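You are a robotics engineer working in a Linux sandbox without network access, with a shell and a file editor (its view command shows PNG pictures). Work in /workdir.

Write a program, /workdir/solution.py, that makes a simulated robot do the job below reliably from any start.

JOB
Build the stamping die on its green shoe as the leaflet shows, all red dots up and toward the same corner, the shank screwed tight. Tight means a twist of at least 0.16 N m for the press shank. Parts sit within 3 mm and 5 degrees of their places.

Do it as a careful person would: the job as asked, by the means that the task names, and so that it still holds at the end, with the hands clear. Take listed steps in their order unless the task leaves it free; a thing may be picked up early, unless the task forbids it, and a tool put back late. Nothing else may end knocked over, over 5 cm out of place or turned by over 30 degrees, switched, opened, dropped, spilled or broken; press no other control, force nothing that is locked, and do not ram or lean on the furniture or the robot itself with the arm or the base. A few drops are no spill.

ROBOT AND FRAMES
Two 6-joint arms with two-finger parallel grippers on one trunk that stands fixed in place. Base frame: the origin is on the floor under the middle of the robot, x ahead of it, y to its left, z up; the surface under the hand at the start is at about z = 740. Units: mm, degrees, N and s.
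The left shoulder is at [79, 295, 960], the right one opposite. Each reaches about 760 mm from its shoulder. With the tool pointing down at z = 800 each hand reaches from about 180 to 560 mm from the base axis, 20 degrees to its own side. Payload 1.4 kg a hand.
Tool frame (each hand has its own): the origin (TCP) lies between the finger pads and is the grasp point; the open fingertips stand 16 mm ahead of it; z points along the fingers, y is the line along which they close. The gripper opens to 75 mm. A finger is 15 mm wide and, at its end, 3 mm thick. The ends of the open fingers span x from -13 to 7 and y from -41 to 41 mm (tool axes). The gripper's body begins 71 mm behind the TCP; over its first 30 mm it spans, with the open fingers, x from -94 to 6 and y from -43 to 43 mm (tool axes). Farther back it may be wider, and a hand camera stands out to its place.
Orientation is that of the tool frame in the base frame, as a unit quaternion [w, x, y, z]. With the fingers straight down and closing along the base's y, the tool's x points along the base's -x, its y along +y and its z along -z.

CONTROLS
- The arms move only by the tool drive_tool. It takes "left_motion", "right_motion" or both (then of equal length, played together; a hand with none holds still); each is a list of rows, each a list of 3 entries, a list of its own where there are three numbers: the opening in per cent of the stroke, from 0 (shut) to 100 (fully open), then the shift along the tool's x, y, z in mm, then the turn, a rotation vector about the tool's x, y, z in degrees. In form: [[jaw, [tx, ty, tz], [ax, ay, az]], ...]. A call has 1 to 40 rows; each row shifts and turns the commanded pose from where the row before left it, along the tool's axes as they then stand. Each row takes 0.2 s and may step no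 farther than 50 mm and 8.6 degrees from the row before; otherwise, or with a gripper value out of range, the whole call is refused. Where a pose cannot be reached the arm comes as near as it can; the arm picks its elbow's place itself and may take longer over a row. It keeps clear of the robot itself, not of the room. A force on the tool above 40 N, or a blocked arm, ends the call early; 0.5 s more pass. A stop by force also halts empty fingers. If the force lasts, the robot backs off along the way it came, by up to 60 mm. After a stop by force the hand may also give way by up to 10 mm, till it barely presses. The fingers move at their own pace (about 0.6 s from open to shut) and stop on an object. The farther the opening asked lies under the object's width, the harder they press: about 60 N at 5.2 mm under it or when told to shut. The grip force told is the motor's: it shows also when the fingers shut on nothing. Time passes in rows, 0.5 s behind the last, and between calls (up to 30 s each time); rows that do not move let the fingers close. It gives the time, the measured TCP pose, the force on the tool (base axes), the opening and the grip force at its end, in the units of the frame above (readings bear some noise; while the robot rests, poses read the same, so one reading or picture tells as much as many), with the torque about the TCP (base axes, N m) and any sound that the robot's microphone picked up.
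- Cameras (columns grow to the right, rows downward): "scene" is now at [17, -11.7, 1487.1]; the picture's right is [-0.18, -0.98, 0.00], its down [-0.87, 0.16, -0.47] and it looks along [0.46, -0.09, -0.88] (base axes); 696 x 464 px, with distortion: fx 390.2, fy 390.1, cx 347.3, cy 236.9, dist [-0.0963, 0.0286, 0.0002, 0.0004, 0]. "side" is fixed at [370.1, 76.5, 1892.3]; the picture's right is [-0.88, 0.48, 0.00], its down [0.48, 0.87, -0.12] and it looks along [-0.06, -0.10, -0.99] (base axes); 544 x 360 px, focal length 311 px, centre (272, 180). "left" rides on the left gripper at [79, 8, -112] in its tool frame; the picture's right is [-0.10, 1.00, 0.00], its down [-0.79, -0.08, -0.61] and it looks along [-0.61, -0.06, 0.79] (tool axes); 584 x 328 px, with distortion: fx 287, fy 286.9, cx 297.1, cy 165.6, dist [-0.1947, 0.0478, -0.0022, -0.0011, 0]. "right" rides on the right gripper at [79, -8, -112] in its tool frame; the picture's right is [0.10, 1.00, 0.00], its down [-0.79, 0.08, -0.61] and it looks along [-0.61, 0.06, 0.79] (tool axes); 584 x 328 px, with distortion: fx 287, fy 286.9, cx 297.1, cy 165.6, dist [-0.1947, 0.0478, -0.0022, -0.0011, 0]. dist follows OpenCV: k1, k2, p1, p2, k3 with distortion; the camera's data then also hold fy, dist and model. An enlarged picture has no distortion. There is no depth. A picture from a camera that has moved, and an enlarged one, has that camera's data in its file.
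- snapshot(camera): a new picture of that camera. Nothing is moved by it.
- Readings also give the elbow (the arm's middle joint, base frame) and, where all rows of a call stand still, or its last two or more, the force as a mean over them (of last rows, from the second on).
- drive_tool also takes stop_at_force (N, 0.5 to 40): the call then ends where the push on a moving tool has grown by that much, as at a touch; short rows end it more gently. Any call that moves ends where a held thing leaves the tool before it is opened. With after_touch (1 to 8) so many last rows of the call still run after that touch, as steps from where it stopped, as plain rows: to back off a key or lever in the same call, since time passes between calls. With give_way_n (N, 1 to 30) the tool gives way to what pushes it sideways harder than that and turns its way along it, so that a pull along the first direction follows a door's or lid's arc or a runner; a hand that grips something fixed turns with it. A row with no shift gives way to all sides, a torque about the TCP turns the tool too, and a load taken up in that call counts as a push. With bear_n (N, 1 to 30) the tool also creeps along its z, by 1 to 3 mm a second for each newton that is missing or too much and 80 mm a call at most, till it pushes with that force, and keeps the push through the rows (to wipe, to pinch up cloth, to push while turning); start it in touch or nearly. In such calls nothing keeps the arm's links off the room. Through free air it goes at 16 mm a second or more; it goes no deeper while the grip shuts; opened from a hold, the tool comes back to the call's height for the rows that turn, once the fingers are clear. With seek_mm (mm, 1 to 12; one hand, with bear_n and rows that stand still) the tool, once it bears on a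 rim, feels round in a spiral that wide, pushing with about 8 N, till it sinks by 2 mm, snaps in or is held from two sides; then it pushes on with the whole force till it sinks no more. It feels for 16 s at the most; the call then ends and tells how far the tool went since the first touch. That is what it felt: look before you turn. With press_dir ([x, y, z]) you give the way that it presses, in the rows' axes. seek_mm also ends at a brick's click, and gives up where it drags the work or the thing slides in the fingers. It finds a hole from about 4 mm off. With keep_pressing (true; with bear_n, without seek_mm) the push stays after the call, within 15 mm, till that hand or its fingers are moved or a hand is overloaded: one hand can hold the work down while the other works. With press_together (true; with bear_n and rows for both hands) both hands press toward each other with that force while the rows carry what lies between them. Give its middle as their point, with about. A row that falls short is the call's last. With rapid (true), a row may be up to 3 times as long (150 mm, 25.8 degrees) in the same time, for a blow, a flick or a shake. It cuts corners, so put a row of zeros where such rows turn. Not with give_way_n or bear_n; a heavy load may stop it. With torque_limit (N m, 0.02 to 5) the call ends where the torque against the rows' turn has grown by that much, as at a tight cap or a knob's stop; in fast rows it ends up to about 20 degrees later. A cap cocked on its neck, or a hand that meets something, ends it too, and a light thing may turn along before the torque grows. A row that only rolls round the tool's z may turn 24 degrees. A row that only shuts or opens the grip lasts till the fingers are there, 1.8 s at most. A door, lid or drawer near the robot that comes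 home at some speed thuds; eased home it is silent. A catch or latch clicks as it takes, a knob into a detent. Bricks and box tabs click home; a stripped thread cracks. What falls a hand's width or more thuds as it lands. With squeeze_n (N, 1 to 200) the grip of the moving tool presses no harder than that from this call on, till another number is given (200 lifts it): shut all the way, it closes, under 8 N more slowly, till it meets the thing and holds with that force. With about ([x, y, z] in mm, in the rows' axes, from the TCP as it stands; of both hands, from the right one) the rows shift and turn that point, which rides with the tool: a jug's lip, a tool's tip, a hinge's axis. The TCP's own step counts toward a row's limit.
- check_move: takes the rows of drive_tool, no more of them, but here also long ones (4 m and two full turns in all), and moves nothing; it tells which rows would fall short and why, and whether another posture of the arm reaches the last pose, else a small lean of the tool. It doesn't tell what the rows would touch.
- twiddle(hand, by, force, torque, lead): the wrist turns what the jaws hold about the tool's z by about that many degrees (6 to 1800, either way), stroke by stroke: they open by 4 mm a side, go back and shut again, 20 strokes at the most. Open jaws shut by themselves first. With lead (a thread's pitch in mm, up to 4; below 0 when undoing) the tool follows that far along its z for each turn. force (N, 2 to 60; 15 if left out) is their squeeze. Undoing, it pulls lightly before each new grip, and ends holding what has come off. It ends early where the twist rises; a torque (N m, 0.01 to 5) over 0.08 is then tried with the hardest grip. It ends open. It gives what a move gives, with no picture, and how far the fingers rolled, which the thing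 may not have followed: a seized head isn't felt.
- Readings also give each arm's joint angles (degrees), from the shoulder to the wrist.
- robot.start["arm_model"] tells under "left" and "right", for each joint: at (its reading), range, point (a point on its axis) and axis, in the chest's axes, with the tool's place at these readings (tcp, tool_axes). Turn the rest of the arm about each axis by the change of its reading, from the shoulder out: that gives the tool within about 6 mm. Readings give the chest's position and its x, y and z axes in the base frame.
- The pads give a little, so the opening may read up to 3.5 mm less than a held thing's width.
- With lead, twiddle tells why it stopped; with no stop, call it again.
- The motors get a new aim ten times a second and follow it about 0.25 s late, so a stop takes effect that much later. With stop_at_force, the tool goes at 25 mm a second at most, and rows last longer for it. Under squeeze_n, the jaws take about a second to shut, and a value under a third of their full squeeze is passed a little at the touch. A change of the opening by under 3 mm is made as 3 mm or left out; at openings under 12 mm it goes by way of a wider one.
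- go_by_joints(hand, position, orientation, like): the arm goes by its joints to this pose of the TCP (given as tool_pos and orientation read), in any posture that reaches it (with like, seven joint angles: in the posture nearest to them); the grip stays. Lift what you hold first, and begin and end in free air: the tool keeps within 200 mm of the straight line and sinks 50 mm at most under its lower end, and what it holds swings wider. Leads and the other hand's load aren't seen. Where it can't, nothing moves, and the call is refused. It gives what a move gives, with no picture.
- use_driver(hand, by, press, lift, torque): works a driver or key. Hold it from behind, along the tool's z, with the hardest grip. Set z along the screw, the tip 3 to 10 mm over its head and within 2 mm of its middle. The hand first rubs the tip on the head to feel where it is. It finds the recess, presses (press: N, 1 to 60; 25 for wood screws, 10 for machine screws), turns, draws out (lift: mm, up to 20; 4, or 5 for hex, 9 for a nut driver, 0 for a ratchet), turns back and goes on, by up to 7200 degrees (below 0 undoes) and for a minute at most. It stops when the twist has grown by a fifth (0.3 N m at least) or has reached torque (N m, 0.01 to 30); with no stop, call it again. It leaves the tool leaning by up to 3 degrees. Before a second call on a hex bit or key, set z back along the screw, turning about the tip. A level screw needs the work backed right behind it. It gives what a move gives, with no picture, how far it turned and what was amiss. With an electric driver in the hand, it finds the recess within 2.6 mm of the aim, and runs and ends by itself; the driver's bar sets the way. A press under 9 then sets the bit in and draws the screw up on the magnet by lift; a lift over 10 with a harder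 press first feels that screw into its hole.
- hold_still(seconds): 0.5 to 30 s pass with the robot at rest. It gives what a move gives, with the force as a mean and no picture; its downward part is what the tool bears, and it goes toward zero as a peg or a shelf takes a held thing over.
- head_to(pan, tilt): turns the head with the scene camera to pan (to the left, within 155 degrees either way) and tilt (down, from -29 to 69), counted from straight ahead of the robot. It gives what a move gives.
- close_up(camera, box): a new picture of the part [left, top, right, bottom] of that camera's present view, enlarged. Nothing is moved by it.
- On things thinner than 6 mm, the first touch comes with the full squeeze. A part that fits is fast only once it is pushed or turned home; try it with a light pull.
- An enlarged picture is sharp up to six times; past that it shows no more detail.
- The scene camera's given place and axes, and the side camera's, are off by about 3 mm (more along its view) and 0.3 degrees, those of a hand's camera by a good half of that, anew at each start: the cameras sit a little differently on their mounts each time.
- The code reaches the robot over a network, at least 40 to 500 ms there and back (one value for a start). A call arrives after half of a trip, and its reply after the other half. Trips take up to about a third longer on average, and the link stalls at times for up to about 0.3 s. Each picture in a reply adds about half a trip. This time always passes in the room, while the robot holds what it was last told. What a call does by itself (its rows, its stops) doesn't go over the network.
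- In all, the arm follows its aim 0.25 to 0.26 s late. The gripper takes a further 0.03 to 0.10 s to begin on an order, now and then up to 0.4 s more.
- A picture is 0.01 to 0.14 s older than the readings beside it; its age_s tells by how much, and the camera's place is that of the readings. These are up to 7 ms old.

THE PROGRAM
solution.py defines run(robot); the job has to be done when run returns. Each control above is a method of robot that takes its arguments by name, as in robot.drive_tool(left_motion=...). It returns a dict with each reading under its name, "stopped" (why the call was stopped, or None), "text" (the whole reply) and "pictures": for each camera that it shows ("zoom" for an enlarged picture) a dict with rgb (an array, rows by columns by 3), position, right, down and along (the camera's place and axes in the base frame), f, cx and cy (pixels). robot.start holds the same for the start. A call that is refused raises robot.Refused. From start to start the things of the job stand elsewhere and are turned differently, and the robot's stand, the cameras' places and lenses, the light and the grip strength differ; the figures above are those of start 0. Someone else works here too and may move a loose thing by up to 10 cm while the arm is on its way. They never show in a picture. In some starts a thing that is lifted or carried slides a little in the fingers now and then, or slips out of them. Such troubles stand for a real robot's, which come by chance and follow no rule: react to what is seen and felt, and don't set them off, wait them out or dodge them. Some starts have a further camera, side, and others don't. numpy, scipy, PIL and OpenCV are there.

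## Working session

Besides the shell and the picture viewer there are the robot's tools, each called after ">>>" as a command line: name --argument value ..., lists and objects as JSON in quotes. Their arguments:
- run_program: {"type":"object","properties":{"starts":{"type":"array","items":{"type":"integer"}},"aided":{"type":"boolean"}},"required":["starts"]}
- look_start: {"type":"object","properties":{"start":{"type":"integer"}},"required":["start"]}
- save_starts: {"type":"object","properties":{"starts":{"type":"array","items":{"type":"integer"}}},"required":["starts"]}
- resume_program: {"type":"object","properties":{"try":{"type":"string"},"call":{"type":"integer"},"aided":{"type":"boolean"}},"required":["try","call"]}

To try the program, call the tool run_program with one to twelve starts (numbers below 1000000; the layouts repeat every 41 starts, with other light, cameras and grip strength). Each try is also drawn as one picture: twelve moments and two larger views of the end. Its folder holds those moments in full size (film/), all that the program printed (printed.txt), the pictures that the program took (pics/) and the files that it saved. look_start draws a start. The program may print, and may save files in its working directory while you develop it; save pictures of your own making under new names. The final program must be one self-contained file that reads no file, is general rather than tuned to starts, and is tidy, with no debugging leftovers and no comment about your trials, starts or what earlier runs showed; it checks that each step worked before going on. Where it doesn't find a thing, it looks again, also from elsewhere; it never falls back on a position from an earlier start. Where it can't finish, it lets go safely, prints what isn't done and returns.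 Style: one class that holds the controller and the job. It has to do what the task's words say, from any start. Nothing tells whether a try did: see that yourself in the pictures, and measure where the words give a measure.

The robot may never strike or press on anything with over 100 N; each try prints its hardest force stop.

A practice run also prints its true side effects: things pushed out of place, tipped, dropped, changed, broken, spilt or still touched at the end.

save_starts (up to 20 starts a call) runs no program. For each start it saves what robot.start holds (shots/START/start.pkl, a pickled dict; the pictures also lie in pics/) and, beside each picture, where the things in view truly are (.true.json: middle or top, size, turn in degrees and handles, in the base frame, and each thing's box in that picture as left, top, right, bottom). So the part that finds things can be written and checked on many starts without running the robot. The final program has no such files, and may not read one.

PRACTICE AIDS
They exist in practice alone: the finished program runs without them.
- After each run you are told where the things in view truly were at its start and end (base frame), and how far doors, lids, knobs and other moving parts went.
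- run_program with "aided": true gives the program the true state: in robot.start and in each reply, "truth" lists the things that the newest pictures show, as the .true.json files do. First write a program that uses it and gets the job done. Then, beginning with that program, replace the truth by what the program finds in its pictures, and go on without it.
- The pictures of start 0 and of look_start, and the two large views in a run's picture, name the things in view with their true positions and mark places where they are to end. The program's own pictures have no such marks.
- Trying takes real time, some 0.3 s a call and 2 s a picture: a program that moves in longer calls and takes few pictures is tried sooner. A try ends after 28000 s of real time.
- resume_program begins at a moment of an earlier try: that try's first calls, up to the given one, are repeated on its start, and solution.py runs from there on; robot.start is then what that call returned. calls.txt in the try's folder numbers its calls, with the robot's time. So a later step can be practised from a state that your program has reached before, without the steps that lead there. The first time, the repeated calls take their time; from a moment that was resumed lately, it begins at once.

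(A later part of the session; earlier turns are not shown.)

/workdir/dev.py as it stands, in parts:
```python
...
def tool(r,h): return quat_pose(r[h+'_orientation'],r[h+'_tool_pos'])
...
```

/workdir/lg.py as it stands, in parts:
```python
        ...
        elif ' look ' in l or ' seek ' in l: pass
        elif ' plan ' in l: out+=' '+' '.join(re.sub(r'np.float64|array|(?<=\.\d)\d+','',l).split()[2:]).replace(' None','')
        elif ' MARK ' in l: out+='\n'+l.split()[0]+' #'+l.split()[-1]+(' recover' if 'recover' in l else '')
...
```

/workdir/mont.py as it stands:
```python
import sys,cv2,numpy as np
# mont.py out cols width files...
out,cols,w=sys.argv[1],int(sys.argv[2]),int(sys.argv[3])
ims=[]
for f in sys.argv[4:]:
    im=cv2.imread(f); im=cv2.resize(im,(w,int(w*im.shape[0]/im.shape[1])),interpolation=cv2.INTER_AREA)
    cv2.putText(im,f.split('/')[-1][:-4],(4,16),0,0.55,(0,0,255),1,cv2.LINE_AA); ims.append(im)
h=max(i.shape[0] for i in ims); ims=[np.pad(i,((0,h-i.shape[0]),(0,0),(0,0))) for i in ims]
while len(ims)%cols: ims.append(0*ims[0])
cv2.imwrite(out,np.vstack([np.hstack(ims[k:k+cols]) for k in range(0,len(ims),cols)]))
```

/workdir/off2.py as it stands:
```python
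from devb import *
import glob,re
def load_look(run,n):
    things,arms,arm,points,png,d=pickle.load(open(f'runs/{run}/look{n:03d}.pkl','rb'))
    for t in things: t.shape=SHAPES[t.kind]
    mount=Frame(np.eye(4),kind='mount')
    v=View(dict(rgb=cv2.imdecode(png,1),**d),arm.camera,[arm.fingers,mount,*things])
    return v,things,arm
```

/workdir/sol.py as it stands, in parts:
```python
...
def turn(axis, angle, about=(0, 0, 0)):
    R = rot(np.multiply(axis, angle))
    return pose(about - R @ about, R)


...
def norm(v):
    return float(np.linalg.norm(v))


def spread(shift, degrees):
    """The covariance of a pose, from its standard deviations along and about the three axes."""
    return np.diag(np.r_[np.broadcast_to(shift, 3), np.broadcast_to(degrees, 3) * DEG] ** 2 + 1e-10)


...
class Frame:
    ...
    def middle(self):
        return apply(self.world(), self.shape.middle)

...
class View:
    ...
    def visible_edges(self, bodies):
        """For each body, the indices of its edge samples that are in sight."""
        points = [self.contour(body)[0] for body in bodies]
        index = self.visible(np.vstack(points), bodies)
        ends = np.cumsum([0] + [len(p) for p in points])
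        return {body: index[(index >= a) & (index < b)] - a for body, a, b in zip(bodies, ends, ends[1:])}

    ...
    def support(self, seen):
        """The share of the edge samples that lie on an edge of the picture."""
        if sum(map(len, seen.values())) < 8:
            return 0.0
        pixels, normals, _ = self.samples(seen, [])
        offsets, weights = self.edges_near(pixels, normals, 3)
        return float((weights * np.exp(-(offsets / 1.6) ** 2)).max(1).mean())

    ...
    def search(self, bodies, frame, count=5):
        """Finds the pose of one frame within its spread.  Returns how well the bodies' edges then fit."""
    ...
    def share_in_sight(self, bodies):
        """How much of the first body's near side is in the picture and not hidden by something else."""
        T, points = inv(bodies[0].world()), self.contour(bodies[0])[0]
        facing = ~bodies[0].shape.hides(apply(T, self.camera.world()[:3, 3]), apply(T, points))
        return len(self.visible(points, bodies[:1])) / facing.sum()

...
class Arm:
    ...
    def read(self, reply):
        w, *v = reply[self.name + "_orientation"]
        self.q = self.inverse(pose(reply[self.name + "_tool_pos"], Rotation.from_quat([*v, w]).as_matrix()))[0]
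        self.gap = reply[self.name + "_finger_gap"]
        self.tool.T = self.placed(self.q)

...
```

>>> run_program --starts '[82,85,87,91,92,93,97,99,100,101]'

```text
start 82: the program ran to its end; ended at 1147 s after 680 calls; force stops 0; side effects: none; picture: runs/036_start82/film.png
truly, at the start (base frame, mm): die shoe middle [306.0, -85.0, 756.0], turned 54.0 degrees; die insert middle [354.0, 97.0, 750.0], turned 30.0 degrees; guide pillar middle [561.0, -239.0, 802.0], turned -103.0 degrees; strip guide middle [252.0, 52.0, 747.0], turned 18.0 degrees; die spring middle [451.0, -140.0, 756.0], turned 105.0 degrees; guide pillar middle [550.0, -288.0, 802.0], turned -103.0 degrees; strip guide middle [446.0, -66.0, 747.0], turned 59.0 degrees; die spring middle [389.0, -240.0, 756.0], turned 155.0 degrees; stripper plate middle [265.0, 204.0, 744.0], turned 96.0 degrees; punch plate middle [475.0, 334.0, 746.0], turned 6.0 degrees; round punch middle [539.0, -337.0, 775.0], turned -103.0 degrees; square punch middle [292.0, -362.0, 769.0], turned -162.0 degrees; top plate middle [463.0, 106.0, 749.0], turned -76.0 degrees; press shank middle [427.0, -509.0, 753.0], turned -123.0 degrees; shank rest middle [380.0, -390.0, 745.0], turned -90.0 degrees; tool block middle [544.0, -312.0, 755.0], turned -103.0 degrees
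truly, at the end (base frame, mm): die shoe middle [306.0, -85.0, 756.0], turned 54.0 degrees; die insert middle [306.0, -85.0, 764.0], turned 54.0 degrees; guide pillar middle [341.0, -38.0, 802.0], turned 109.0 degrees; strip guide middle [283.0, -68.0, 771.0], turned -125.0 degrees; die spring middle [273.0, -133.0, 802.0], turned 34.0 degrees; guide pillar middle [273.0, -133.0, 802.0], turned 133.0 degrees; strip guide middle [330.0, -102.0, 771.0], turned 54.0 degrees; die spring middle [341.0, -38.0, 802.0], turned 104.0 degrees; stripper plate middle [307.0, -85.0, 782.0], turned 54.0 degrees; punch plate middle [307.0, -86.0, 824.0], turned 54.0 degrees; round punch middle [297.0, -99.0, 810.0], turned 9.0 degrees; square punch middle [314.0, -76.0, 810.0], turned 54.0 degrees; top plate middle [307.0, -86.0, 839.0], turned -125.0 degrees; press shank middle [307.0, -86.0, 865.0], turned 53.0 degrees; shank rest middle [380.0, -391.0, 745.0], turned -89.0 degrees
Setback: the spring isn't where it was.
Setback: the square punch slipped out of the fingers.
Setback: the shank slipped out of the fingers.
The die is built.

start 85: the program ran to its end; ended at 1824 s after 1033 calls; force stops 0; side effects: none; picture: runs/036_start85/film.png
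truly, at the start (base frame, mm): die shoe middle [434.0, -140.0, 756.0], turned 100.0 degrees; die insert middle [365.0, -388.0, 750.0], turned 96.0 degrees; guide pillar middle [443.0, -451.0, 802.0], turned -92.0 degrees; strip guide middle [494.0, -292.0, 747.0], turned 128.0 degrees; die spring middle [386.0, -312.0, 756.0], turned -150.0 degrees; guide pillar middle [441.0, -501.0, 802.0], turned -92.0 degrees; strip guide middle [254.0, -204.0, 747.0], turned -46.0 degrees; die spring middle [627.0, -519.0, 756.0], turned -80.0 degrees; stripper plate middle [269.0, -49.0, 744.0], turned 104.0 degrees; punch plate middle [360.0, 58.0, 746.0], turned -91.0 degrees; round punch middle [440.0, -551.0, 775.0], turned -92.0 degrees; square punch middle [310.0, -327.0, 769.0], turned -100.0 degrees; top plate middle [461.0, 105.0, 749.0], turned 112.0 degrees; press shank middle [374.0, -670.0, 753.0], turned 53.0 degrees; tool block middle [441.0, -526.0, 755.0], turned -92.0 degrees; shank rest middle [330.0, -590.0, 745.0], turned -90.0 degrees
truly, at the end (base frame, mm): die shoe middle [434.0, -140.0, 756.0], turned 100.0 degrees; die insert middle [433.0, -140.0, 764.0], turned 99.0 degrees; guide pillar middle [447.0, -198.0, 802.0], turned 66.0 degrees; strip guide middle [473.0, -132.0, 771.0], turned 100.0 degrees; die spring middle [447.0, -198.0, 800.0], turned -35.0 degrees; guide pillar middle [427.0, -83.0, 802.0], turned 133.0 degrees; strip guide middle [405.0, -145.0, 771.0], turned -81.0 degrees; die spring middle [427.0, -84.0, 800.0], turned 47.0 degrees; stripper plate middle [435.0, -141.0, 780.0], turned 100.0 degrees; punch plate middle [439.0, -141.0, 822.0], turned 100.0 degrees; round punch middle [440.0, -157.0, 808.0], turned 174.0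 degrees; square punch middle [436.0, -129.0, 808.0], turned 100.0 degrees; top plate middle [439.0, -141.0, 837.0], turned 100.0 degrees; press shank middle [442.0, -140.0, 862.0], turned 29.0 degrees; shank rest middle [331.0, -589.0, 745.0], turned -91.0 degrees; tool block middle [441.0, -526.0, 755.0], turned -92.0 degrees
Setback: the guide isn't where it was.
Setback: the guide slipped out of the fingers.
Setback: the guide doesn't go in.
Setback: the guide doesn't go down.
Setback: the shoe isn't where it was.
Setback: the square punch slipped out of the fingers.
Setback: the shank isn't where it was.
The die is built.

start 87: the program ran to its end; ended at 892 s after 549 calls; force stops 0; side effects: none; picture: runs/036_start87/film.png
truly, at the start (base frame, mm): die shoe middle [427.0, -267.0, 756.0], turned 96.0 degrees; die insert middle [308.0, -137.0, 750.0], turned -25.0 degrees; guide pillar middle [544.0, -499.0, 802.0], turned -92.0 degrees; strip guide middle [268.0, -483.0, 747.0], turned 136.0 degrees; die spring middle [360.0, -507.0, 756.0], turned -180.0 degrees; guide pillar middle [543.0, -549.0, 802.0], turned -92.0 degrees; strip guide middle [235.0, -292.0, 747.0], turned 66.0 degrees; die spring middle [358.0, -658.0, 756.0], turned 116.0 degrees; stripper plate middle [308.0, 50.0, 744.0], turned 34.0 degrees; punch plate middle [439.0, -40.0, 746.0], turned 94.0 degrees; round punch middle [541.0, -599.0, 775.0], turned -92.0 degrees; square punch middle [353.0, -425.0, 769.0], turned 158.0 degrees; top plate middle [552.0, 72.0, 749.0], turned -108.0 degrees; press shank middle [465.0, -405.0, 753.0], turned -30.0 degrees; shank rest middle [380.0, -590.0, 745.0], turned -90.0 degrees; tool block middle [542.0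, -574.0, 755.0], turned -92.0 degrees
truly, at the end (base frame, mm): die shoe middle [427.0, -267.0, 756.0], turned 96.0 degrees; die insert middle [427.0, -267.0, 764.0], turned 96.0 degrees; guide pillar middle [432.0, -325.0, 802.0], turned -29.0 degrees; strip guide middle [455.0, -265.0, 771.0], turned -85.0 degrees; die spring middle [432.0, -324.0, 802.0], turned 51.0 degrees; guide pillar middle [421.0, -209.0, 802.0], turned 52.0 degrees; strip guide middle [398.0, -270.0, 771.0], turned 96.0 degrees; die spring middle [422.0, -209.0, 802.0], turned -163.0 degrees; stripper plate middle [427.0, -266.0, 782.0], turned 95.0 degrees; punch plate middle [427.0, -267.0, 824.0], turned 95.0 degrees; round punch middle [428.0, -283.0, 810.0], turned -176.0 degrees; square punch middle [426.0, -254.0, 810.0], turned 95.0 degrees; top plate middle [427.0, -267.0, 839.0], turned 95.0 degrees; press shank middle [427.0, -267.0, 865.0], turned -84.0 degrees; shank rest middle [378.0, -592.0, 745.0], turned -90.0 degrees
Setback: the guide isn't where it was.
Setback: the round punch doesn't go down.
The die is built.

start 91: the program ran to its end; ended at 833 s after 540 calls; force stops 0; side effects: none; picture: runs/036_start91/film.png
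truly, at the start (base frame, mm): die shoe middle [417.0, -205.0, 756.0], turned -6.0 degrees; die insert middle [262.0, -112.0, 750.0], turned 7.0 degrees; guide pillar middle [472.0, -358.0, 802.0], turned -92.0 degrees; strip guide middle [440.0, -88.0, 747.0], turned 105.0 degrees; die spring middle [315.0, -310.0, 756.0], turned -24.0 degrees; guide pillar middle [470.0, -408.0, 802.0], turned -92.0 degrees; strip guide middle [367.0, -2.0, 747.0], turned -170.0 degrees; die spring middle [318.0, -468.0, 756.0], turned -69.0 degrees; stripper plate middle [259.0, 181.0, 744.0], turned 104.0 degrees; punch plate middle [443.0, 148.0, 746.0], turned 113.0 degrees; round punch middle [469.0, -458.0, 775.0], turned -92.0 degrees; square punch middle [539.0, -346.0, 769.0], turned -155.0 degrees; top plate middle [631.0, 144.0, 749.0], turned -175.0 degrees; press shank middle [231.0, -259.0, 753.0], turned 150.0 degrees; shank rest middle [380.0, -440.0, 745.0], turned -90.0 degrees; tool block middle [470.0, -433.0, 755.0], turned -92.0 degrees
truly, at the end (base frame, mm): die shoe middle [417.0, -205.0, 756.0], turned -6.0 degrees; die insert middle [417.0, -205.0, 764.0], turned -6.0 degrees; guide pillar middle [359.0, -198.0, 802.0], turned -64.0 degrees; strip guide middle [413.0, -233.0, 771.0], turned -6.0 degrees; die spring middle [474.0, -212.0, 802.0], turned -31.0 degrees; guide pillar middle [474.0, -212.0, 802.0], turned -8.0 degrees; strip guide middle [420.0, -177.0, 771.0], turned 174.0 degrees; die spring middle [359.0, -197.0, 802.0], turned -77.0 degrees; stripper plate middle [417.0, -205.0, 782.0], turned -7.0 degrees; punch plate middle [416.0, -204.0, 824.0], turned -8.0 degrees; square punch middle [428.0, -206.0, 810.0], turned 173.0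 degrees; top plate middle [416.0, -204.0, 839.0], turned -7.0 degrees; press shank middle [416.0, -204.0, 865.0], turned -38.0 degrees; shank rest middle [382.0, -441.0, 745.0], turned -90.0 degrees; tool block middle [469.0, -433.0, 755.0], turned -92.0 degrees
The die is built.

start 92: the program ran to its end; ended at 1342 s after 721 calls; force stops 0; side effects: none; picture: runs/036_start92/film.png
truly, at the start (base frame, mm): die shoe middle [387.0, -126.0, 756.0], turned -75.0 degrees; die insert middle [259.0, -221.0, 750.0], turned -174.0 degrees; guide pillar middle [506.0, -324.0, 802.0], turned -90.0 degrees; strip guide middle [502.0, -111.0, 747.0], turned 49.0 degrees; die spring middle [432.0, -286.0, 756.0], turned 64.0 degrees; guide pillar middle [506.0, -374.0, 802.0], turned -90.0 degrees; strip guide middle [387.0, 12.0, 747.0], turned 160.0 degrees; die spring middle [263.0, -343.0, 756.0], turned -23.0 degrees; stripper plate middle [293.0, 174.0, 744.0], turned -62.0 degrees; punch plate middle [417.0, 131.0, 746.0], turned 77.0 degrees; round punch middle [506.0, -424.0, 775.0], turned -90.0 degrees; square punch middle [517.0, -196.0, 769.0], turned 84.0 degrees; top plate middle [542.0, 75.0, 749.0], turned 90.0 degrees; press shank middle [350.0, -310.0, 753.0], turned 91.0 degrees; shank rest middle [380.0, -440.0, 745.0], turned -90.0 degrees; tool block middle [506.0, -399.0, 755.0], turned -90.0 degrees
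truly, at the end (base frame, mm): die shoe middle [387.0, -126.0, 756.0], turned -75.0 degrees; die insert middle [387.0, -127.0, 764.0], turned -75.0 degrees; guide pillar middle [372.0, -70.0, 802.0], turned -67.0 degrees; strip guide middle [415.0, -119.0, 771.0], turned 105.0 degrees; die spring middle [372.0, -70.0, 802.0], turned 95.0 degrees; guide pillar middle [402.0, -182.0, 802.0], turned -79.0 degrees; strip guide middle [359.0, -134.0, 771.0], turned 105.0 degrees; die spring middle [402.0, -182.0, 802.0], turned -128.0 degrees; stripper plate middle [387.0, -126.0, 782.0], turned -75.0 degrees; punch plate middle [387.0, -126.0, 824.0], turned -76.0 degrees; round punch middle [382.0, -110.0, 810.0], turned 149.0 degrees; square punch middle [390.0, -137.0, 810.0], turned -76.0 degrees; top plate middle [386.0, -125.0, 839.0], turned 105.0 degrees; press shank middle [386.0, -125.0, 865.0], turned -76.0 degrees; shank rest middle [382.0, -441.0, 745.0], turned -90.0 degrees
Setback: the pillar slid in the fingers.
Setback: the stripper slipped out of the fingers.
Setback: the punch plate slipped out of the fingers.
Setback: the shank slipped out of the fingers.
The die is built.

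start 93: the program ran to its end; ended at 845 s after 584 calls; force stops 0; side effects: none; picture: runs/036_start93/film.png
truly, at the start (base frame, mm): die shoe middle [467.0, -161.0, 756.0], turned -176.0 degrees; die insert middle [481.0, -26.0, 750.0], turned -100.0 degrees; guide pillar middle [555.0, -460.0, 802.0], turned -85.0 degrees; strip guide middle [605.0, -98.0, 747.0], turned 128.0 degrees; die spring middle [553.0, -289.0, 756.0], turned -102.0 degrees; guide pillar middle [560.0, -509.0, 802.0], turned -85.0 degrees; strip guide middle [467.0, -363.0, 747.0], turned -39.0 degrees; die spring middle [420.0, -289.0, 756.0], turned -64.0 degrees; stripper plate middle [387.0, 159.0, 744.0], turned -125.0 degrees; punch plate middle [502.0, 117.0, 746.0], turned -89.0 degrees; round punch middle [564.0, -559.0, 775.0], turned -85.0 degrees; square punch middle [474.0, -465.0, 769.0], turned -75.0 degrees; top plate middle [610.0, 56.0, 749.0], turned 70.0 degrees; press shank middle [667.0, -538.0, 753.0], turned -83.0 degrees; shank rest middle [480.0, -540.0, 745.0], turned -90.0 degrees; tool block middle [562.0, -534.0, 755.0], turned -85.0 degrees
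truly, at the end (base frame, mm): die shoe middle [467.0, -161.0, 756.0], turned -176.0 degrees; die insert middle [467.0, -161.0, 764.0], turned -176.0 degrees; guide pillar middle [525.0, -157.0, 802.0], turned 96.0 degrees; strip guide middle [469.0, -190.0, 771.0], turned -176.0 degrees; die spring middle [410.0, -164.0, 802.0], turned 81.0 degrees; guide pillar middle [409.0, -165.0, 802.0], turned -144.0 degrees; strip guide middle [465.0, -132.0, 771.0], turned 4.0 degrees; die spring middle [526.0, -157.0, 802.0], turned 59.0 degrees; stripper plate middle [468.0, -161.0, 782.0], turned -176.0 degrees; punch plate middle [467.0, -161.0, 824.0], turned -177.0 degrees; round punch middle [483.0, -160.0, 810.0], turned -12.0 degrees; square punch middle [456.0, -161.0, 810.0], turned 3.0 degrees; top plate middle [467.0, -161.0, 839.0], turned 3.0 degrees; press shank middle [467.0, -161.0, 865.0], turned 137.0 degrees
The die is built.

start 97: the program ran to its end; ended at 876 s after 571 calls; force stops 0; side effects: none; picture: runs/036_start97/film.png
truly, at the start (base frame, mm): die shoe middle [466.0, -327.0, 756.0], turned -99.0 degrees; die insert middle [415.0, -186.0, 750.0], turned 145.0 degrees; guide pillar middle [539.0, -477.0, 802.0], turned -85.0 degrees; strip guide middle [252.0, -215.0, 747.0], turned 101.0 degrees; die spring middle [350.0, -283.0, 756.0], turned 44.0 degrees; guide pillar middle [544.0, -526.0, 802.0], turned -85.0 degrees; strip guide middle [515.0, -178.0, 747.0], turned -2.0 degrees; die spring middle [240.0, -568.0, 756.0], turned 123.0 degrees; stripper plate middle [334.0, 104.0, 744.0], turned 97.0 degrees; punch plate middle [292.0, -86.0, 746.0], turned -55.0 degrees; round punch middle [548.0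, -576.0, 775.0], turned -85.0 degrees; square punch middle [436.0, -701.0, 769.0], turned 27.0 degrees; top plate middle [457.0, 7.0, 749.0], turned -95.0 degrees; press shank middle [356.0, -369.0, 753.0], turned 150.0 degrees; shank rest middle [380.0, -590.0, 745.0], turned -90.0 degrees; tool block middle [546.0, -551.0, 755.0], turned -85.0 degrees
truly, at the end (base frame, mm): die shoe middle [466.0, -327.0, 756.0], turned -99.0 degrees; die insert middle [465.0, -327.0, 764.0], turned -99.0 degrees; guide pillar middle [476.0, -269.0, 802.0], turned -57.0 degrees; strip guide middle [494.0, -332.0, 771.0], turned 81.0 degrees; die spring middle [476.0, -270.0, 802.0], turned -56.0 degrees; guide pillar middle [456.0, -383.0, 802.0], turned 45.0 degrees; strip guide middle [437.0, -323.0, 771.0], turned -100.0 degrees; die spring middle [456.0, -383.0, 802.0], turned 174.0 degrees; stripper plate middle [466.0, -327.0, 782.0], turned -100.0 degrees; punch plate middle [466.0, -326.0, 824.0], turned -100.0 degrees; round punch middle [469.0, -310.0, 810.0], turned 37.0 degrees; square punch middle [464.0, -338.0, 810.0], turned 80.0 degrees; top plate middle [466.0, -326.0, 839.0], turned 80.0 degrees; press shank middle [466.0, -326.0, 865.0], turned 100.0 degrees; shank rest middle [380.0, -592.0, 745.0], turned -90.0 degrees
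Setback: the top plate slipped out of the fingers.
Setback: the shank can't be made out over its seat.
The die is built.

start 99: the program ran to its end; ended at 802 s after 566 calls; force stops 0; side effects: none; picture: runs/036_start99/film.png
truly, at the start (base frame, mm): die shoe middle [474.0, -255.0, 756.0], turned -16.0 degrees; die insert middle [306.0, -59.0, 750.0], turned 35.0 degrees; guide pillar middle [505.0, -434.0, 802.0], turned -93.0 degrees; strip guide middle [257.0, -289.0, 747.0], turned 173.0 degrees; die spring middle [321.0, -506.0, 756.0], turned -157.0 degrees; guide pillar middle [502.0, -484.0, 802.0], turned -93.0 degrees; strip guide middle [408.0, -126.0, 747.0], turned -158.0 degrees; die spring middle [324.0, -144.0, 756.0], turned -4.0 degrees; stripper plate middle [299.0, 114.0, 744.0], turned -107.0 degrees; punch plate middle [415.0, 33.0, 746.0], turned 70.0 degrees; round punch middle [499.0, -534.0, 775.0], turned -93.0 degrees; square punch middle [326.0, -316.0, 769.0], turned 105.0 degrees; top plate middle [543.0, -68.0, 749.0], turned -80.0 degrees; press shank middle [629.0, -475.0, 753.0], turned -158.0 degrees; shank rest middle [380.0, -540.0, 745.0], turned -90.0 degrees; tool block middle [501.0, -509.0, 755.0], turned -93.0 degrees
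truly, at the end (base frame, mm): die shoe middle [474.0, -255.0, 756.0], turned -16.0 degrees; die insert middle [473.0, -255.0, 764.0], turned -16.0 degrees; guide pillar middle [418.0, -237.0, 802.0], turned -164.0 degrees; strip guide middle [481.0, -227.0, 771.0], turned 164.0 degrees; die spring middle [418.0, -237.0, 802.0], turned -173.0 degrees; guide pillar middle [529.0, -271.0, 802.0], turned -102.0 degrees; strip guide middle [465.0, -282.0, 771.0], turned -16.0 degrees; die spring middle [529.0, -270.0, 802.0], turned 106.0 degrees; stripper plate middle [473.0, -255.0, 782.0], turned -16.0 degrees; punch plate middle [473.0, -253.0, 824.0], turned -17.0 degrees; round punch middle [458.0, -249.0, 811.0], turned -61.0 degrees; square punch middle [485.0, -257.0, 810.0], turned -17.0 degrees; top plate middle [474.0, -253.0, 839.0], turned -17.0 degrees; press shank middle [474.0, -253.0, 865.0], turned -169.0 degrees; shank rest middle [380.0, -542.0, 745.0], turned -90.0 degrees
Setback: the pillar slid in the fingers.
Setback: the stripper isn't where it was.
The die is built.

start 100: the program ran to its end; ended at 1060 s after 706 calls; force stops 0; side effects: none; picture: runs/036_start100/film.png
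truly, at the start (base frame, mm): die shoe middle [397.0, -183.0, 756.0], turned 16.0 degrees; die insert middle [491.0, 164.0, 750.0], turned 136.0 degrees; guide pillar middle [460.0, -438.0, 802.0], turned -82.0 degrees; strip guide middle [262.0, -328.0, 747.0], turned 142.0 degrees; die spring middle [548.0, -286.0, 756.0], turned -155.0 degrees; guide pillar middle [467.0, -487.0, 802.0], turned -82.0 degrees; strip guide middle [397.0, -339.0, 747.0], turned 77.0 degrees; die spring middle [305.0, -464.0, 756.0], turned 2.0 degrees; stripper plate middle [308.0, 27.0, 744.0], turned -102.0 degrees; punch plate middle [450.0, -9.0, 746.0], turned -93.0 degrees; round punch middle [474.0, -537.0, 775.0], turned -82.0 degrees; square punch middle [591.0, -392.0, 769.0], turned 4.0 degrees; top plate middle [553.0, -76.0, 749.0], turned 80.0 degrees; press shank middle [336.0, -383.0, 753.0], turned 47.0 degrees; shank rest middle [380.0, -540.0, 745.0], turned -90.0 degrees; tool block middle [470.0, -512.0, 755.0], turned -82.0 degrees
truly, at the end (base frame, mm): die shoe middle [397.0, -183.0, 756.0], turned 16.0 degrees; die insert middle [398.0, -183.0, 764.0], turned 16.0 degrees; guide pillar middle [342.0, -199.0, 802.0], turned -109.0 degrees; strip guide middle [390.0, -155.0, 771.0], turned -164.0 degrees; die spring middle [342.0, -198.0, 802.0], turned -33.0 degrees; guide pillar middle [454.0, -168.0, 802.0], turned -131.0 degrees; strip guide middle [406.0, -211.0, 771.0], turned 16.0 degrees; die spring middle [454.0, -169.0, 802.0], turned -116.0 degrees; stripper plate middle [398.0, -184.0, 782.0], turned 15.0 degrees; punch plate middle [398.0, -184.0, 824.0], turned 15.0 degrees; round punch middle [383.0, -187.0, 810.0], turned 102.0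 degrees; square punch middle [410.0, -181.0, 810.0], turned 15.0 degrees; top plate middle [398.0, -184.0, 839.0], turned 15.0 degrees; press shank middle [398.0, -184.0, 865.0], turned -83.0 degrees; shank rest middle [381.0, -543.0, 745.0], turned -90.0 degrees
Setback: the spring isn't where it was.
Setback: the punch plate slipped out of the fingers.
Setback: the round punch doesn't go down.
Setback: the square punch slipped out of the fingers.
Setback: the square punch slipped out of the fingers.
The die is built.

start 101: the program ran to its end; ended at 1530 s after 879 calls; force stops 0; side effects: none; picture: runs/036_start101/film.png
truly, at the start (base frame, mm): die shoe middle [432.0, -212.0, 756.0], turned 28.0 degrees; die insert middle [416.0, -361.0, 750.0], turned -6.0 degrees; guide pillar middle [581.0, -438.0, 802.0], turned -92.0 degrees; strip guide middle [282.0, 169.0, 747.0], turned -62.0 degrees; die spring middle [566.0, -233.0, 756.0], turned -67.0 degrees; guide pillar middle [579.0, -488.0, 802.0], turned -92.0 degrees; strip guide middle [589.0, 166.0, 747.0], turned -53.0 degrees; die spring middle [375.0, -636.0, 756.0], turned 134.0 degrees; stripper plate middle [393.0, -28.0, 744.0], turned -100.0 degrees; punch plate middle [452.0, 201.0, 746.0], turned 88.0 degrees; round punch middle [577.0, -538.0, 775.0], turned -92.0 degrees; square punch middle [618.0, -205.0, 769.0], turned -173.0 degrees; top plate middle [577.0, 10.0, 749.0], turned 85.0 degrees; press shank middle [478.0, -475.0, 753.0], turned 47.0 degrees; shank rest middle [430.0, -540.0, 745.0], turned -90.0 degrees; tool block middle [578.0, -513.0, 755.0], turned -92.0 degrees
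truly, at the end (base frame, mm): die shoe middle [432.0, -212.0, 756.0], turned 28.0 degrees; die insert middle [432.0, -212.0, 764.0], turned 28.0 degrees; guide pillar middle [380.0, -238.0, 802.0], turned 28.0 degrees; strip guide middle [419.0, -186.0, 771.0], turned -152.0 degrees; die spring middle [484.0, -185.0, 802.0], turned -40.0 degrees; guide pillar middle [483.0, -185.0, 802.0], turned -30.0 degrees; strip guide middle [446.0, -237.0, 771.0], turned 28.0 degrees; die spring middle [380.0, -238.0, 802.0], turned -170.0 degrees; stripper plate middle [432.0, -211.0, 782.0], turned 28.0 degrees; punch plate middle [432.0, -211.0, 824.0], turned 27.0 degrees; square punch middle [442.0, -206.0, 810.0], turned -153.0 degrees; top plate middle [432.0, -211.0, 839.0], turned 27.0 degrees; press shank middle [432.0, -211.0, 865.0], turned -90.0 degrees; shank rest middle [432.0, -539.0, 745.0], turned -91.0 degrees
Setback: the guide slipped out of the fingers.
Setback: out of reach.
Setback: the guide doesn't go in.
Setback: the guide doesn't go in.
The die is built.
```

```bash
cd /workdir; python3 lg.py runs/036_start85 | cut -c1-700 | sed -n 14,42p
```

```text
 433.4 SETBACK the guide doesn't go down
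433.4 #264 recover
457.1 #279 guide 3.6 ((4.2), 'right', ([ 489.1, -296.6, 740. ])) (0.5,1d,z11) (5.9,1d,z9) W (8.8,2d,z9)  hold 104 guide 0.87 [9.26 0.34 -7.78 | -0.06 20.75 -0.06] (11.8,21d,z12) (1.5,1d,z12) (0.7,0d,z12) (1.7,0d,z3) (3.8,1d,z-1) (1.5,1d,z2)
519.8 #313 guide 0.6 (0.9,1d,z12) (1.0,0d,z3) (0.9,1d,z0) (0.4,3d,z-0)
552.6 #335 pillar 0.2 (0.4,0d,z19) (0.6,0d,z13) (0.7,0d,z1) (0.2,1d,z-0)
594.8 #362 pillar 0.2 (0.7,1d,z21) (0.5,0d,z13) (0.4,0d,z-0) (0.1,1d,z-0)
642.1 #387 stripper 1.1 (0.6,0d,z85) (0.4,0d,z73) (0.3,0d,z0) (0.7,5d,z-2)
703.4 #413 spring 0.3 (1.6,0d,z75) (1.1,0d,z74) (1.1,0d,z74) (1.0,0d,z74) (0.9,0d,z69) (0.3,1d,z-0) (0.9,3d,z2)
752.3 #445 spring 2.1 (1.4,0d,z75) (1.4,0d,z75) (0.7,0d,z73) (1.2,0d,z67) (2.2,1d,z-1) (0.7,2d,z-2)
801.1 #477 punch plate 0.6 W (1.4,1d,z44) (0.1,0d,z42) (0.2,1d,z41) W (0.9,1d,z40) (0.2,0d,z44) (0.4,0d,z35) (0.7,1d,z2) (1.2,4d,z-2)
875.6 #523 round punch 1.2 (1.0,1d,z50) (2.0,0d,z53) (0.1,0d,z52) (1.7,2d,z48) W (1.8,1d,z48) (0.8,1d,z53) (1.8,1d,z48) W (2.2,1d,z48) (0.7,1d,z52) (1.3,1d,z48) W (1.7,1d,z48) (2.8,1d,z52) (2.1,1d,z50) (0.1,0d,z52) (1.0,1d,z46) (0.6,1d,z-1) (0.2,1d,z-0)
978.0 #580 square punch 0.7 look 232 shoe [0.32 0.32 0.51]FAIL
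1004.0 SETBACK the shoe isn't where it was
1004.0 #593 recover
1010.5 SETBACK the square punch slipped out of the fingers
1010.5 #595 recover
1015.9 #606 square punch inf ((25.0), 'right', ([ 420.5, -339.0, 751.9])) ((0.6), 'right', ([40., 0., 0.]))
1062.8 #623 square punch inf ((3.7), 'right', ([ 424.8, -353.7, 740. ]))
1104.2 #645 square punch 0.9 (0.4,1d,z53) (0.8,1d,z52) W (1.7,2d,z42) (1.4,1d,z2) (0.5,1d,z0)
1156.2 #674 top plate 3.8 ((0.5), 'left', ([406.6, 53.7, 740. ]))
1199.5 #696 top plate 0.2 (0.5,1d,z32) (0.5,0d,z22) (1.1,0d,z-1) (0.6,2d,z-1)
1254.8 #728 shank 3.5 ((4.0), 'right', ([ 358.6, -549.5, 754.9 ])) (0.6,0d,z13) (0.6,0d,z0) (0.5,1d,z-1) (0.7,1d,z-0)
1298.0 #754 stroke 1.5 180.0 8.4 (2.0,1d,z9) (1.4,0d,z10) (0.5,0d,z10) (1.4,0d,z5) (1.4,179d,z4) (1.5,179d,z3) (1.8,179d,z3) (1.8,180d,z2) (1.6,180d,z1) (2.0,179d,z1) (1.6,180d,z-0) (1.6,179d,z-0) (2.9,160d,z0) look 340 shank [0.43 0.43 0.35]FAIL
1525.5 SETBACK the shank isn't where it was
1525.5 #865 recover W (1.5,1d,z-0)
1545.6 #877 stroke 1.6 165.0 7.2 (0.7,2d,z0) (0.5,4d,z1) (0.3,2d,z-0)
1585.2 #906 (2.3,1d,z-0)
1595.3 gauge 356 False (3.0,2d,z-1) (1.5,1d,z-0) (1.0,0d,z-1) (0.2,0d,z-1) (1.0,2d,z-1)
1624.6 #928 (2.9,0d,z-0) W
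```

```bash
cd /workdir && python3 lg.py runs/036_start85 | cut -c1-900 | sed -n 3,13p; python3 lg.py runs/036_start85 495 520 150 | cut -c1-130; python3 mont.py v/m.png 3 520 $(for n in 101 103 104 106 107 108 109 110 116; do echo runs/036_start85/look$n.jpg; done)
```

```text
12.0 #14 insert 0.7 (1.0,0d,z13) (0.6,1d,z5) (0.4,0d,z-0) (0.5,1d,z1)
78.6 #45 guide 0.6 look 17 guide [0.19 0.19 0.  ]FAIL
  86.1 SETBACK the guide isn't where it was
86.1 #47 recover
92.7 #57 guide 0.6
 121.5 SETBACK the guide slipped out of the fingers
121.5 #71 recover
128.1 #82 guide 2.1 (0.9,1d,z12) (1.8,0d,z10) (0.9,0d,z12) (1.2,0d,z8) W (3.5,1d,z8) (1.5,0d,z13) (1.3,0d,z11) (0.7,0d,z12) (0.2,0d,z8) W (2.3,1d,z8) (0.9,0d,z12) (1.1,0d,z8) W (1.8,1d,z8) (0.3,0d,z11) (1.4,0d,z8) W (1.9,1d,z8) (1.1,0d,z12) (0.6,0d,z12) (0.3,0d,z8) W (1.8,0d,z8) (0.6,0d,z11) (1.3,0d,z9) W (0.7,0d,z9)
 266.6 SETBACK the guide doesn't go in
266.6 #157 recover
284.3 #172 guide 2.4 (0.8,1d,z12) (1.3,1d,z13) (1.1,0d,z11) (1.3,0d,z13) (2.9,3d,z9) W (4.6,2d,z10) (3.6,3d,z10) (1.6,1d,z12) (0.4,0d,z12) (1.8,3d,z8) W (2.1,1d,z8) (2.5,3d,z11) (0.9,1d,z13) (2.3,3d,z8) W (2.6,1d,z8) (2.3,3d,z10) (1.9,1d,z13) (1.2,1d,z14) (0.5,0d,z13)  hold 81 guide 0.64 [-1.68 0.16 3.48 | -0.20 0.92 -0.08] (1.2,1d,z6) (0.5,1d,z7)  hold 83 guide 0.61 [0.37 -0.08 -0.90 | -0.16 -0.34 -0.02] (0.9,1d,z13) (1.0,0d,z7) (0.9,0d,z7) (0.6,1d,z13) (0.6,0d,z7) (0.5,0d,z7) W (2.0,1d,z7) (0.8,1d,z11) (1.3,1d,z14) (0.6,0d,z12) (0.4,0d,z7) (1.7,3d,z8)
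 500.8 . r 32 miss [6.9 1.2 3.8 | 0.7 -1.6 -0.2] F [0.2, 0.9, 0.2] Tz 0.1 gap 67.00 54.20 
 501.8 . r 1 miss [7.7 1.9 4.2 | 0.8 -1.7 0.1] F [-0.8, 0.2, 4.1] Tz -0.0 gap 67.00 54.10 
 501.8 hold 103 guide 0.72 [-0.16 -0.11 0.27 | 0.06 0.04 0.06]
 501.8 look 103 shoe [0.78 0.78 0.55] f 772 rel [-1.75 0.07 0.30 | -0.07 0.03 -0.27] 
 501.8 error [8.8 0.3 8.7 | 0.8 -1.7 -0.3]
 504.5 . r 5 miss [0.7 -1.1 -2.6 | 0.1 -0.1 -0.2] F [0.2, -0.3, -1.7] Tz 0.0 gap 67.00 54.20 
 505.7 . r 1 miss [1.0 -0.2 0.7 | 0.3 -0.1 0.0] F [2.6, 1.9, -1.4] Tz -0.0 gap 67.00 54.70 
 505.7 hold 104 guide 0.87 [9.26 0.34 -7.78 | -0.06 20.75 -0.06]
 505.7 look 104 shoe [0.81 0.81 0. ] f 818 rel [0.41 0.56 -1.55 | 0.34 -0.04 0.06] 
 505.7 error [-11.7 -1.2 12.1 | -2.7 20.8 0.1]
 508.8 . r 8 miss [-2.9 -0.0 -0.4 | 0.1 0.6 0.2] F [-0.3, -0.4, -0.3] Tz -0.0 gap 67.00 53.80 
 508.8 hold 105 guide 0.69 [-0.27 0.02 -0.13 | -0.02 0.01 0.13]
 508.8 look 105 shoe [0.69 0.69 0. ] f 790 rel [-0.42 -1.48 -0.17 | -0.06 0.51 -0.66] 
 508.8 error [-1.5 -0.4 11.7 | -0.3 0.5 -0.6]
 510.7 . r 1 miss [0.2 -0.1 0.5 | -0.3 -0.0 -0.1] F [0.2, 0.1, -0.2] Tz 0.0 gap 67.00 54.30 
 510.7 hold 106 guide 0.68 [0.06 -0.00 -0.09 | -0.04 -0.03 -0.06]
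 510.7 look 106 shoe [0.75 0.75 0. ] f 761 rel [0.87 0.28 0.02 | 0.02 0.04 0.17] 
 510.7 error [-0.3 0.6 12.5 | -0.3 -0.1 0.2]
 513.5 . r 6 miss [1.4 0.1 -0.9 | -0.2 -0.1 0.1] F [-1.3, -0.3, 0.2] Tz -0.0 gap 67.00 54.10 
 513.5 hold 107 guide 0.92 [0.14 0.04 -0.09 | -0.03 0.08 0.08]
 513.5 look 107 shoe [0.77 0.77 0. ] f 769 rel [0.98 -0.20 0.17 | 0.07 0.05 0.15] 
 513.5 error [1.4 1.0 3.2 | -0.2 0.0 0.3]
 515.8 . r 3 miss [2.3 1.9 2.0 | 0.2 -0.8 0.3] F [-0.9, -0.6, 0.9] Tz 0.0 gap 67.00 54.20 
 515.8 hold 108 guide 0.96 [-0.22 -0.03 0.30 | 0.03 0.03 -0.02]
 515.8 look 108 shoe [0.8 0.8 0. ] f 764 rel [-0.52 -0.51 -0.08 | 0.06 -0.02 -0.19] 
 515.8 error [3.5 1.6 -1.0 | 0.1 -0.7 0.1]
 517.7 . r 1 miss [3.3 1.9 2.6 | 0.1 -0.8 -0.2] F [0.1, -0.2, -0.1] Tz 0.0 gap 75.10 0.00 
 519.8 . r 6 miss [0.2 0.2 -1.3 | 0.1 -0.1 0.1] F [0.8, 0.4, -0.7] Tz 0.0 gap 75.10 0.00 
 519.8 look 109 guide [0.59 0.6 0.17] f 467 rel [-0.62 1.24 0.12 | -0.16 -0.05 0.11] 
 519.8 error [0.9 -1.2 2.0 | -0.1 -0.3 -0.4]
 519.8 MARK guide 313
 519.8 plan guide 0.65 None None
```

View /workdir/v/m.png

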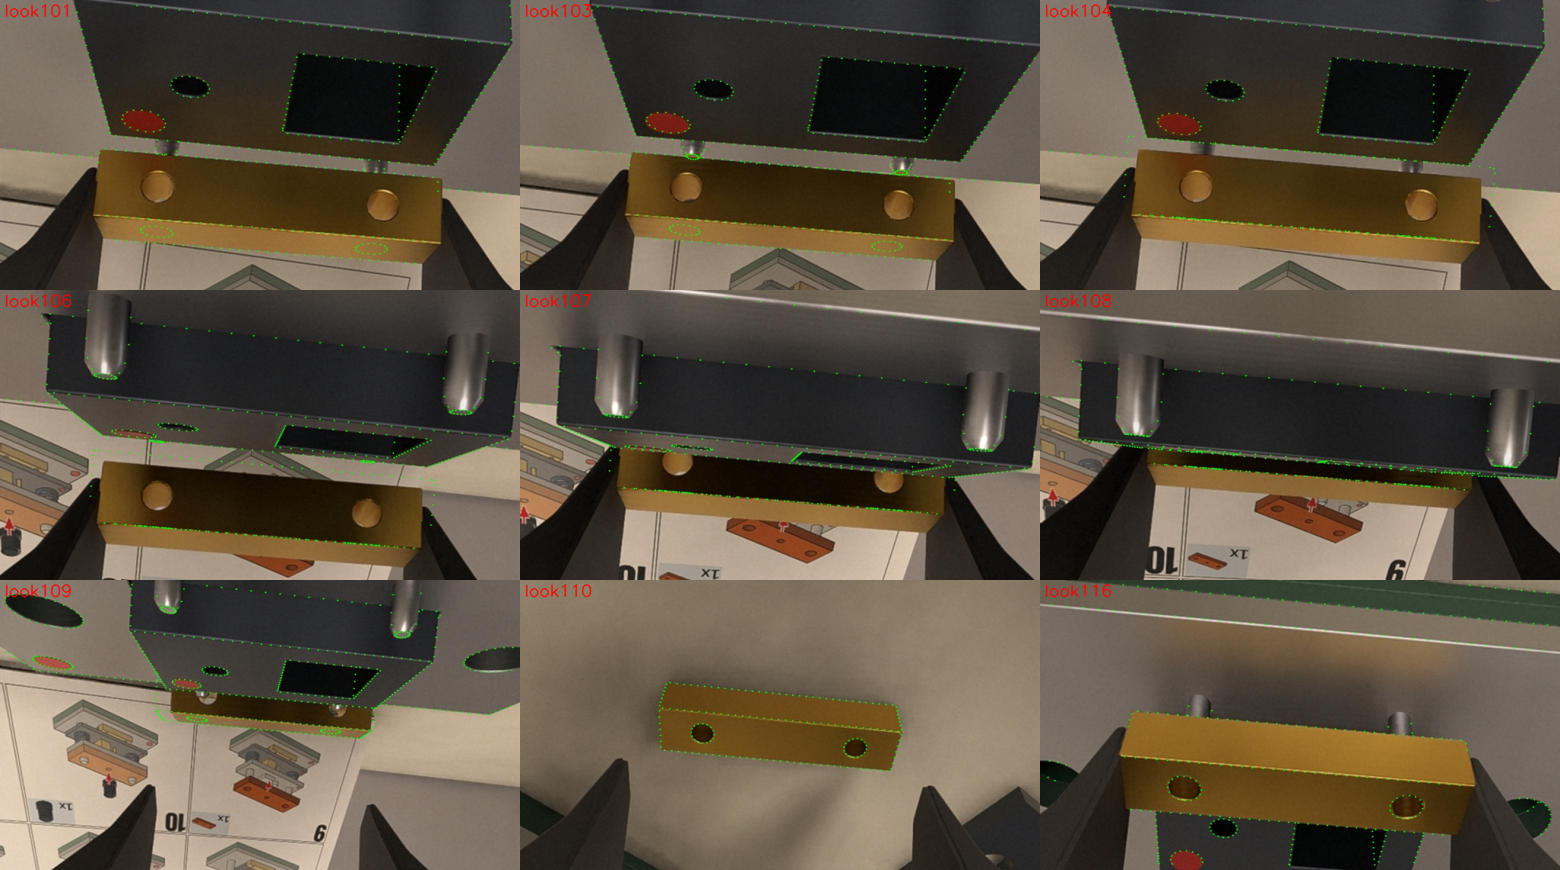

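```bash
cd /workdir && cat > q9.py <<'EE'
from off2 import *
import collections
st=collections.defaultdict(list)
for run in sorted(glob.glob('runs/03[36]_start*')):
    L=open(run+'/log.txt').read().split('\n')
    for i,l in enumerate(L[:-2]):
        m=re.search(r'look (\d+) ([a-z ]+) \[(.*?)\]',l)
        if m and ' error ' in L[i+1] and 'MARK' in L[i+2] and 'hold' not in L[i-1]:
            v=[float(x) for x in m.group(3).split()]
            view,things,arm=load_look(run[5:],int(m.group(1)))
            c=[t for t in things if t.kind==m.group(2) and t.parent is not None and not t.built_in and t.place and not t.place.taken]
            sh=view.share_in_sight([c[-1]]) if c else -1
            st[m.group(2)].append((v[1],v[-1],round(sh,2),run[9:]+':'+m.group(1)))
for k,v in st.items():
    a=np.array([x[:3] for x in v]); print(k,len(v),'median',np.median(a,0),'lowest',sorted(v)[:3],'least seen',sorted(v,key=lambda x:x[2])[:2])
print()
for run,ns in (('036_start85',(17,18,19,25,26,27,28,96,97,98,110,111)),('036_start101',range(18,60))):
    L=open(f'runs/{run}/log.txt').read()
    for n in ns:
        if not re.search(rf'look {n} guide',L): continue
        view,things,arm=load_look(run,n)
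        gs=[t for t in things if t.kind=='guide' and t.parent is None]
        g=min(gs,key=lambda g:norm(g.middle()-arm.tool.T[:3,3])); g.cov=spread((6,6,3),(1,1,3)); view.search([g],g)
        a=view.support(view.visible_edges([g])); z=g.T[2,2]; g.T=g.T@turn(X,np.pi/2,(0,0,7)); b=view.support(view.visible_edges([g]))
        print(run[9:],n,f'up {z:.0f} {a:.2f} rolled {b:.2f}',end='; ')
EE
OMP_NUM_THREADS=1 python3 q9.py | sed 's/np.float64//g'
```

```text
insert 18 median [0.83 0.9  0.9 ] lowest [(0.76, 0.79, (0.86), 'start84:18'), (0.76, 0.8, (0.86), 'start88:14'), (0.79, 0.86, (0.91), 'start97:15')] least seen [(0.81, 0.85, (0.85), 'start55:14'), (0.84, 0.94, (0.86), 'start43:16')]
guide 36 median [0.9  0.71 0.79] lowest [(0.6, 0.17, (0.75), 'start85:109'), (0.83, 0.96, (1.0), 'start55:27'), (0.84, 0.78, (0.96), 'start87:44')] least seen [(0.6, 0.17, (0.75), 'start85:109'), (0.92, 0.71, (0.76), 'start49:39')]
pillar 36 median [0.79 0.65 0.83] lowest [(0.62, 0.66, (0.84), 'start100:76'), (0.64, 0.67, (0.0), 'start53:55'), (0.65, 0.82, (0.83), 'start49:61')] least seen [(0.64, 0.67, (0.0), 'start53:55'), (0.81, 0.63, (0.0), 'start88:47')]
stripper 18 median [0.84 0.93 0.63] lowest [(0.8, 0.86, (0.7), 'start89:88'), (0.82, 0.81, (0.63), 'start101:193'), (0.82, 0.93, (0.66), 'start88:69')] least seen [(0.92, 0.98, (0.35), 'start82:72'), (0.84, 0.97, (0.45), 'start93:88')]
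spring 36 median [0.71 0.75 0.74] lowest [(0.62, 0.68, (0.75), 'start92:119'), (0.62, 0.75, (0.73), 'start89:100'), (0.62, 0.78, (0.74), 'start89:115')] least seen [(0.7, 0.62, (0.69), 'start95:127'), (0.68, 0.75, (0.71), 'start55:100')]
punch plate 18 median [0.84 0.91 0.7 ] lowest [(0.81, 0.74, (0.62), 'start88:104'), (0.81, 0.91, (0.69), 'start95:150'), (0.81, 0.93, (0.74), 'start55:136')] least seen [(0.81, 0.74, (0.62), 'start88:104'), (0.83, 0.85, (0.65), 'start99:132')]
round punch 18 median [0.69 0.   0.53] lowest [(0.6, 0.0, (0.53), 'start88:115'), (0.6, 0.0, (0.54), 'start89:138'), (0.61, 0.0, (0.52), 'start53:147')] least seen [(0.9, 0.0, (0.46), 'start101:251'), (0.66, 0.0, (0.5), 'start100:148')]
square punch 18 median [0.78 0.   0.63] lowest [(0.71, 0.0, (0.62), 'start100:189'), (0.72, 0.0, (0.62), 'start53:160'), (0.73, 0.0, (0.64), 'start87:144')] least seen [(0.85, 0.0, (0.54), 'start95:186'), (0.87, 0.0, (0.57), 'start101:261')]
top plate 51 median [ 0.91  0.85 -1.  ] lowest [(0.8, 0.97, -1, 'start55:264'), (0.82, 0.82, -1, 'start84:250'), (0.83, 0.97, -1, 'start88:221')] least seen [(0.93, 0.84, -1, 'start43:229'), (0.86, 0.96, -1, 'start43:230')]
shank 39 median [0.77 0.52 1.  ] lowest [(0.65, 0.89, (1.0), 'start92:228'), (0.66, 0.72, (0.92), 'start88:159'), (0.69, 0.66, (0.92), 'start89:171')] least seen [(0.81, 0.18, -1, 'start85:354'), (0.75, 0.52, (0.91), 'start100:218')]

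85 17 up 1 0.20 rolled 0.19; 85 18 up 1 0.85 rolled 0.73; 85 19 up 1 0.82 rolled 0.72; 85 25 up 1 0.64 rolled 0.76; 85 26 up 1 0.62 rolled 0.70; 85 27 up 1 0.63 rolled 0.72; 85 28 up 1 0.68 rolled 0.81; 85 96 up 1 0.72 rolled 0.85; 85 97 up 1 0.75 rolled 0.86; 85 110 up 1 0.88 rolled 0.73; 85 111 up 1 0.83 rolled 0.70; 101 18 up 1 0.84 rolled 0.86; 101 21 up 1 0.90 rolled 0.93; 101 22 up 1 0.83 rolled 0.70; 101 23 up 1 0.83 rolled 0.71; 101 24 up 1 0.79 rolled 0.67; 101 25 up 1 0.76 rolled 0.67; 101 26 up 1 0.77 rolled 0.68; 101 27 up 1 0.74 rolled 0.61; 101 34 up 0 0.86 rolled 0.73; 101 35 up 1 0.92 rolled 0.95; 101 36 up 1 0.91 rolled 0.93; 101 37 up 1 0.90 rolled 0.93; 101 38 up 1 0.91 rolled 0.94; 101 39 up 1 0.91 rolled 0.94; 101 40 up 1 0.89 rolled 0.92; 101 43 up 1 0.90 rolled 0.94; 101 44 up 1 0.88 rolled 0.72; 101 45 up 1 0.86 rolled 0.70; 101 46 up 1 0.83 rolled 0.69; 101 53 up 0 0.00 rolled 0.00; 101 54 up 0 0.99 rolled 0.81; 101 55 up -0 0.74 rolled 0.88; 101 56 up 0 0.69 rolled 0.78; 101 57 up 0 0.69 rolled 0.76; 101 58 up 0 0.66 rolled 0.73; 
```

```bash
cd /workdir && python3 lg.py runs/036_start101 | cut -c1-420 | sed -n 4,22p; python3 mont.py v/m.png 4 390 $(for n in 27 28 30 31 33 34 46 50 53 54 55 60; do echo runs/036_start101/look0$n.jpg; done)
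```

```text
67.3 #40 guide inf ((1.6), 'right', ([287.6 , 143.6, 740. ]))
96.9 #59 guide 0.6
 117.8 SETBACK the guide slipped out of the fingers
117.8 #74 recover
168.7 #99 guide inf ((2.1), 'left', ([373.8, 95.3, 740. ]))
201.4 #122 guide 0.5 (0.4,1d,z11) (0.2,2d,z4) (0.3,1d,z-0) (0.2,1d,z-0)
250.7 #146 guide 5.1 ((5.5), 'right', ([288.6, 84.8, 747. ]))
 257.6 SETBACK out of reach
257.6 #148 recover
264.2 #158 guide inf ((5.1), 'right', ([370.1, 92.2, 747. ]))
307.6 #178 guide 4.6 ((5.1), 'right', ([300.4, 58.7, 747. ]))  hold 68 guide 0.99 [3.74 -0.00 4.04 | -0.04 2.46 0.27] (1.5,0d,z13) (1.5,0d,z11) (0.7,0d,z12) (1.9,1d,z9) W (5.3,2d,z9) (1.3,1d,z12) (0.2,1d,z11) (1.3,1d,z9) W (1.9,2d,z9) (1.2,1d,z12) (2.3,0d,z10) (0.7,0d,z13) (3.1,1d,z9) W (5.0,2d,z9) (0.8,1d,z12) (1.7,1d,z10) (1.2,0d,z12) (0.4,0d,z13) (1.8,2d,z9) W (2.6,2d,z9) (1.3,1d,z11) (0.5,0d,z10) (2.0,1d,z9) W (4
 455.5 SETBACK the guide doesn't go in
455.5 #268 recover
479.9 #283 guide 6.5 ((7.7), 'right', ([341.7, 32.2 , 747. ]))  hold 105 guide 0.98 [2.87 -0.25 2.94 | -0.11 1.99 0.31] (0.5,1d,z11) (1.2,1d,z9) W (4.7,2d,z9) (2.1,0d,z10) (1.0,1d,z13) (1.7,1d,z9) W (3.9,2d,z9) (0.4,1d,z12) (2.3,1d,z9) W (4.2,2d,z9) (0.4,0d,z12) (2.4,1d,z9) W (4.9,2d,z9) (0.4,0d,z11) (1.1,1d,z9) W (3.7,1d,z9) (0.3,1d,z12) (1.8,1d,z9) W (3.7,1d,z9)
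 618.5 SETBACK the guide doesn't go in
618.5 #352 recover
644.9 #368 guide 8.6 ((8.9), 'left', ([378.7, 137.5, 747. ])) ((0.9), 'left', ([ -0., -40., 0.]))
676.4 #377 recover
681.7 #387 guide 0.6 (3.2,0d,z11) (0.5,1d,z11) (2.0,2d,z10) W (3.5,1d,z9) (0.6,1d,z10) (1.2,1d,z12) (0.9,0d,z13) (0.5,2d,z7) W (0.3,0d,z5) (0.9,0d,z0) (0.4,0d,z-1)[ WARN:0@0.011] global loadsave.cpp:275 findDecoder imread_('runs/036_start101/look028.jpg'): can't open/read file: check file path/integrity
Traceback (most recent call last):
  File "/workdir/mont.py", line 6, in <module>
    im=cv2.imread(f); im=cv2.resize(im,(w,int(w*im.shape[0]/im.shape[1])),interpolation=cv2.INTER_AREA)
                                                ^^^^^^^^
AttributeError: 'NoneType' object has no attribute 'shape'
```

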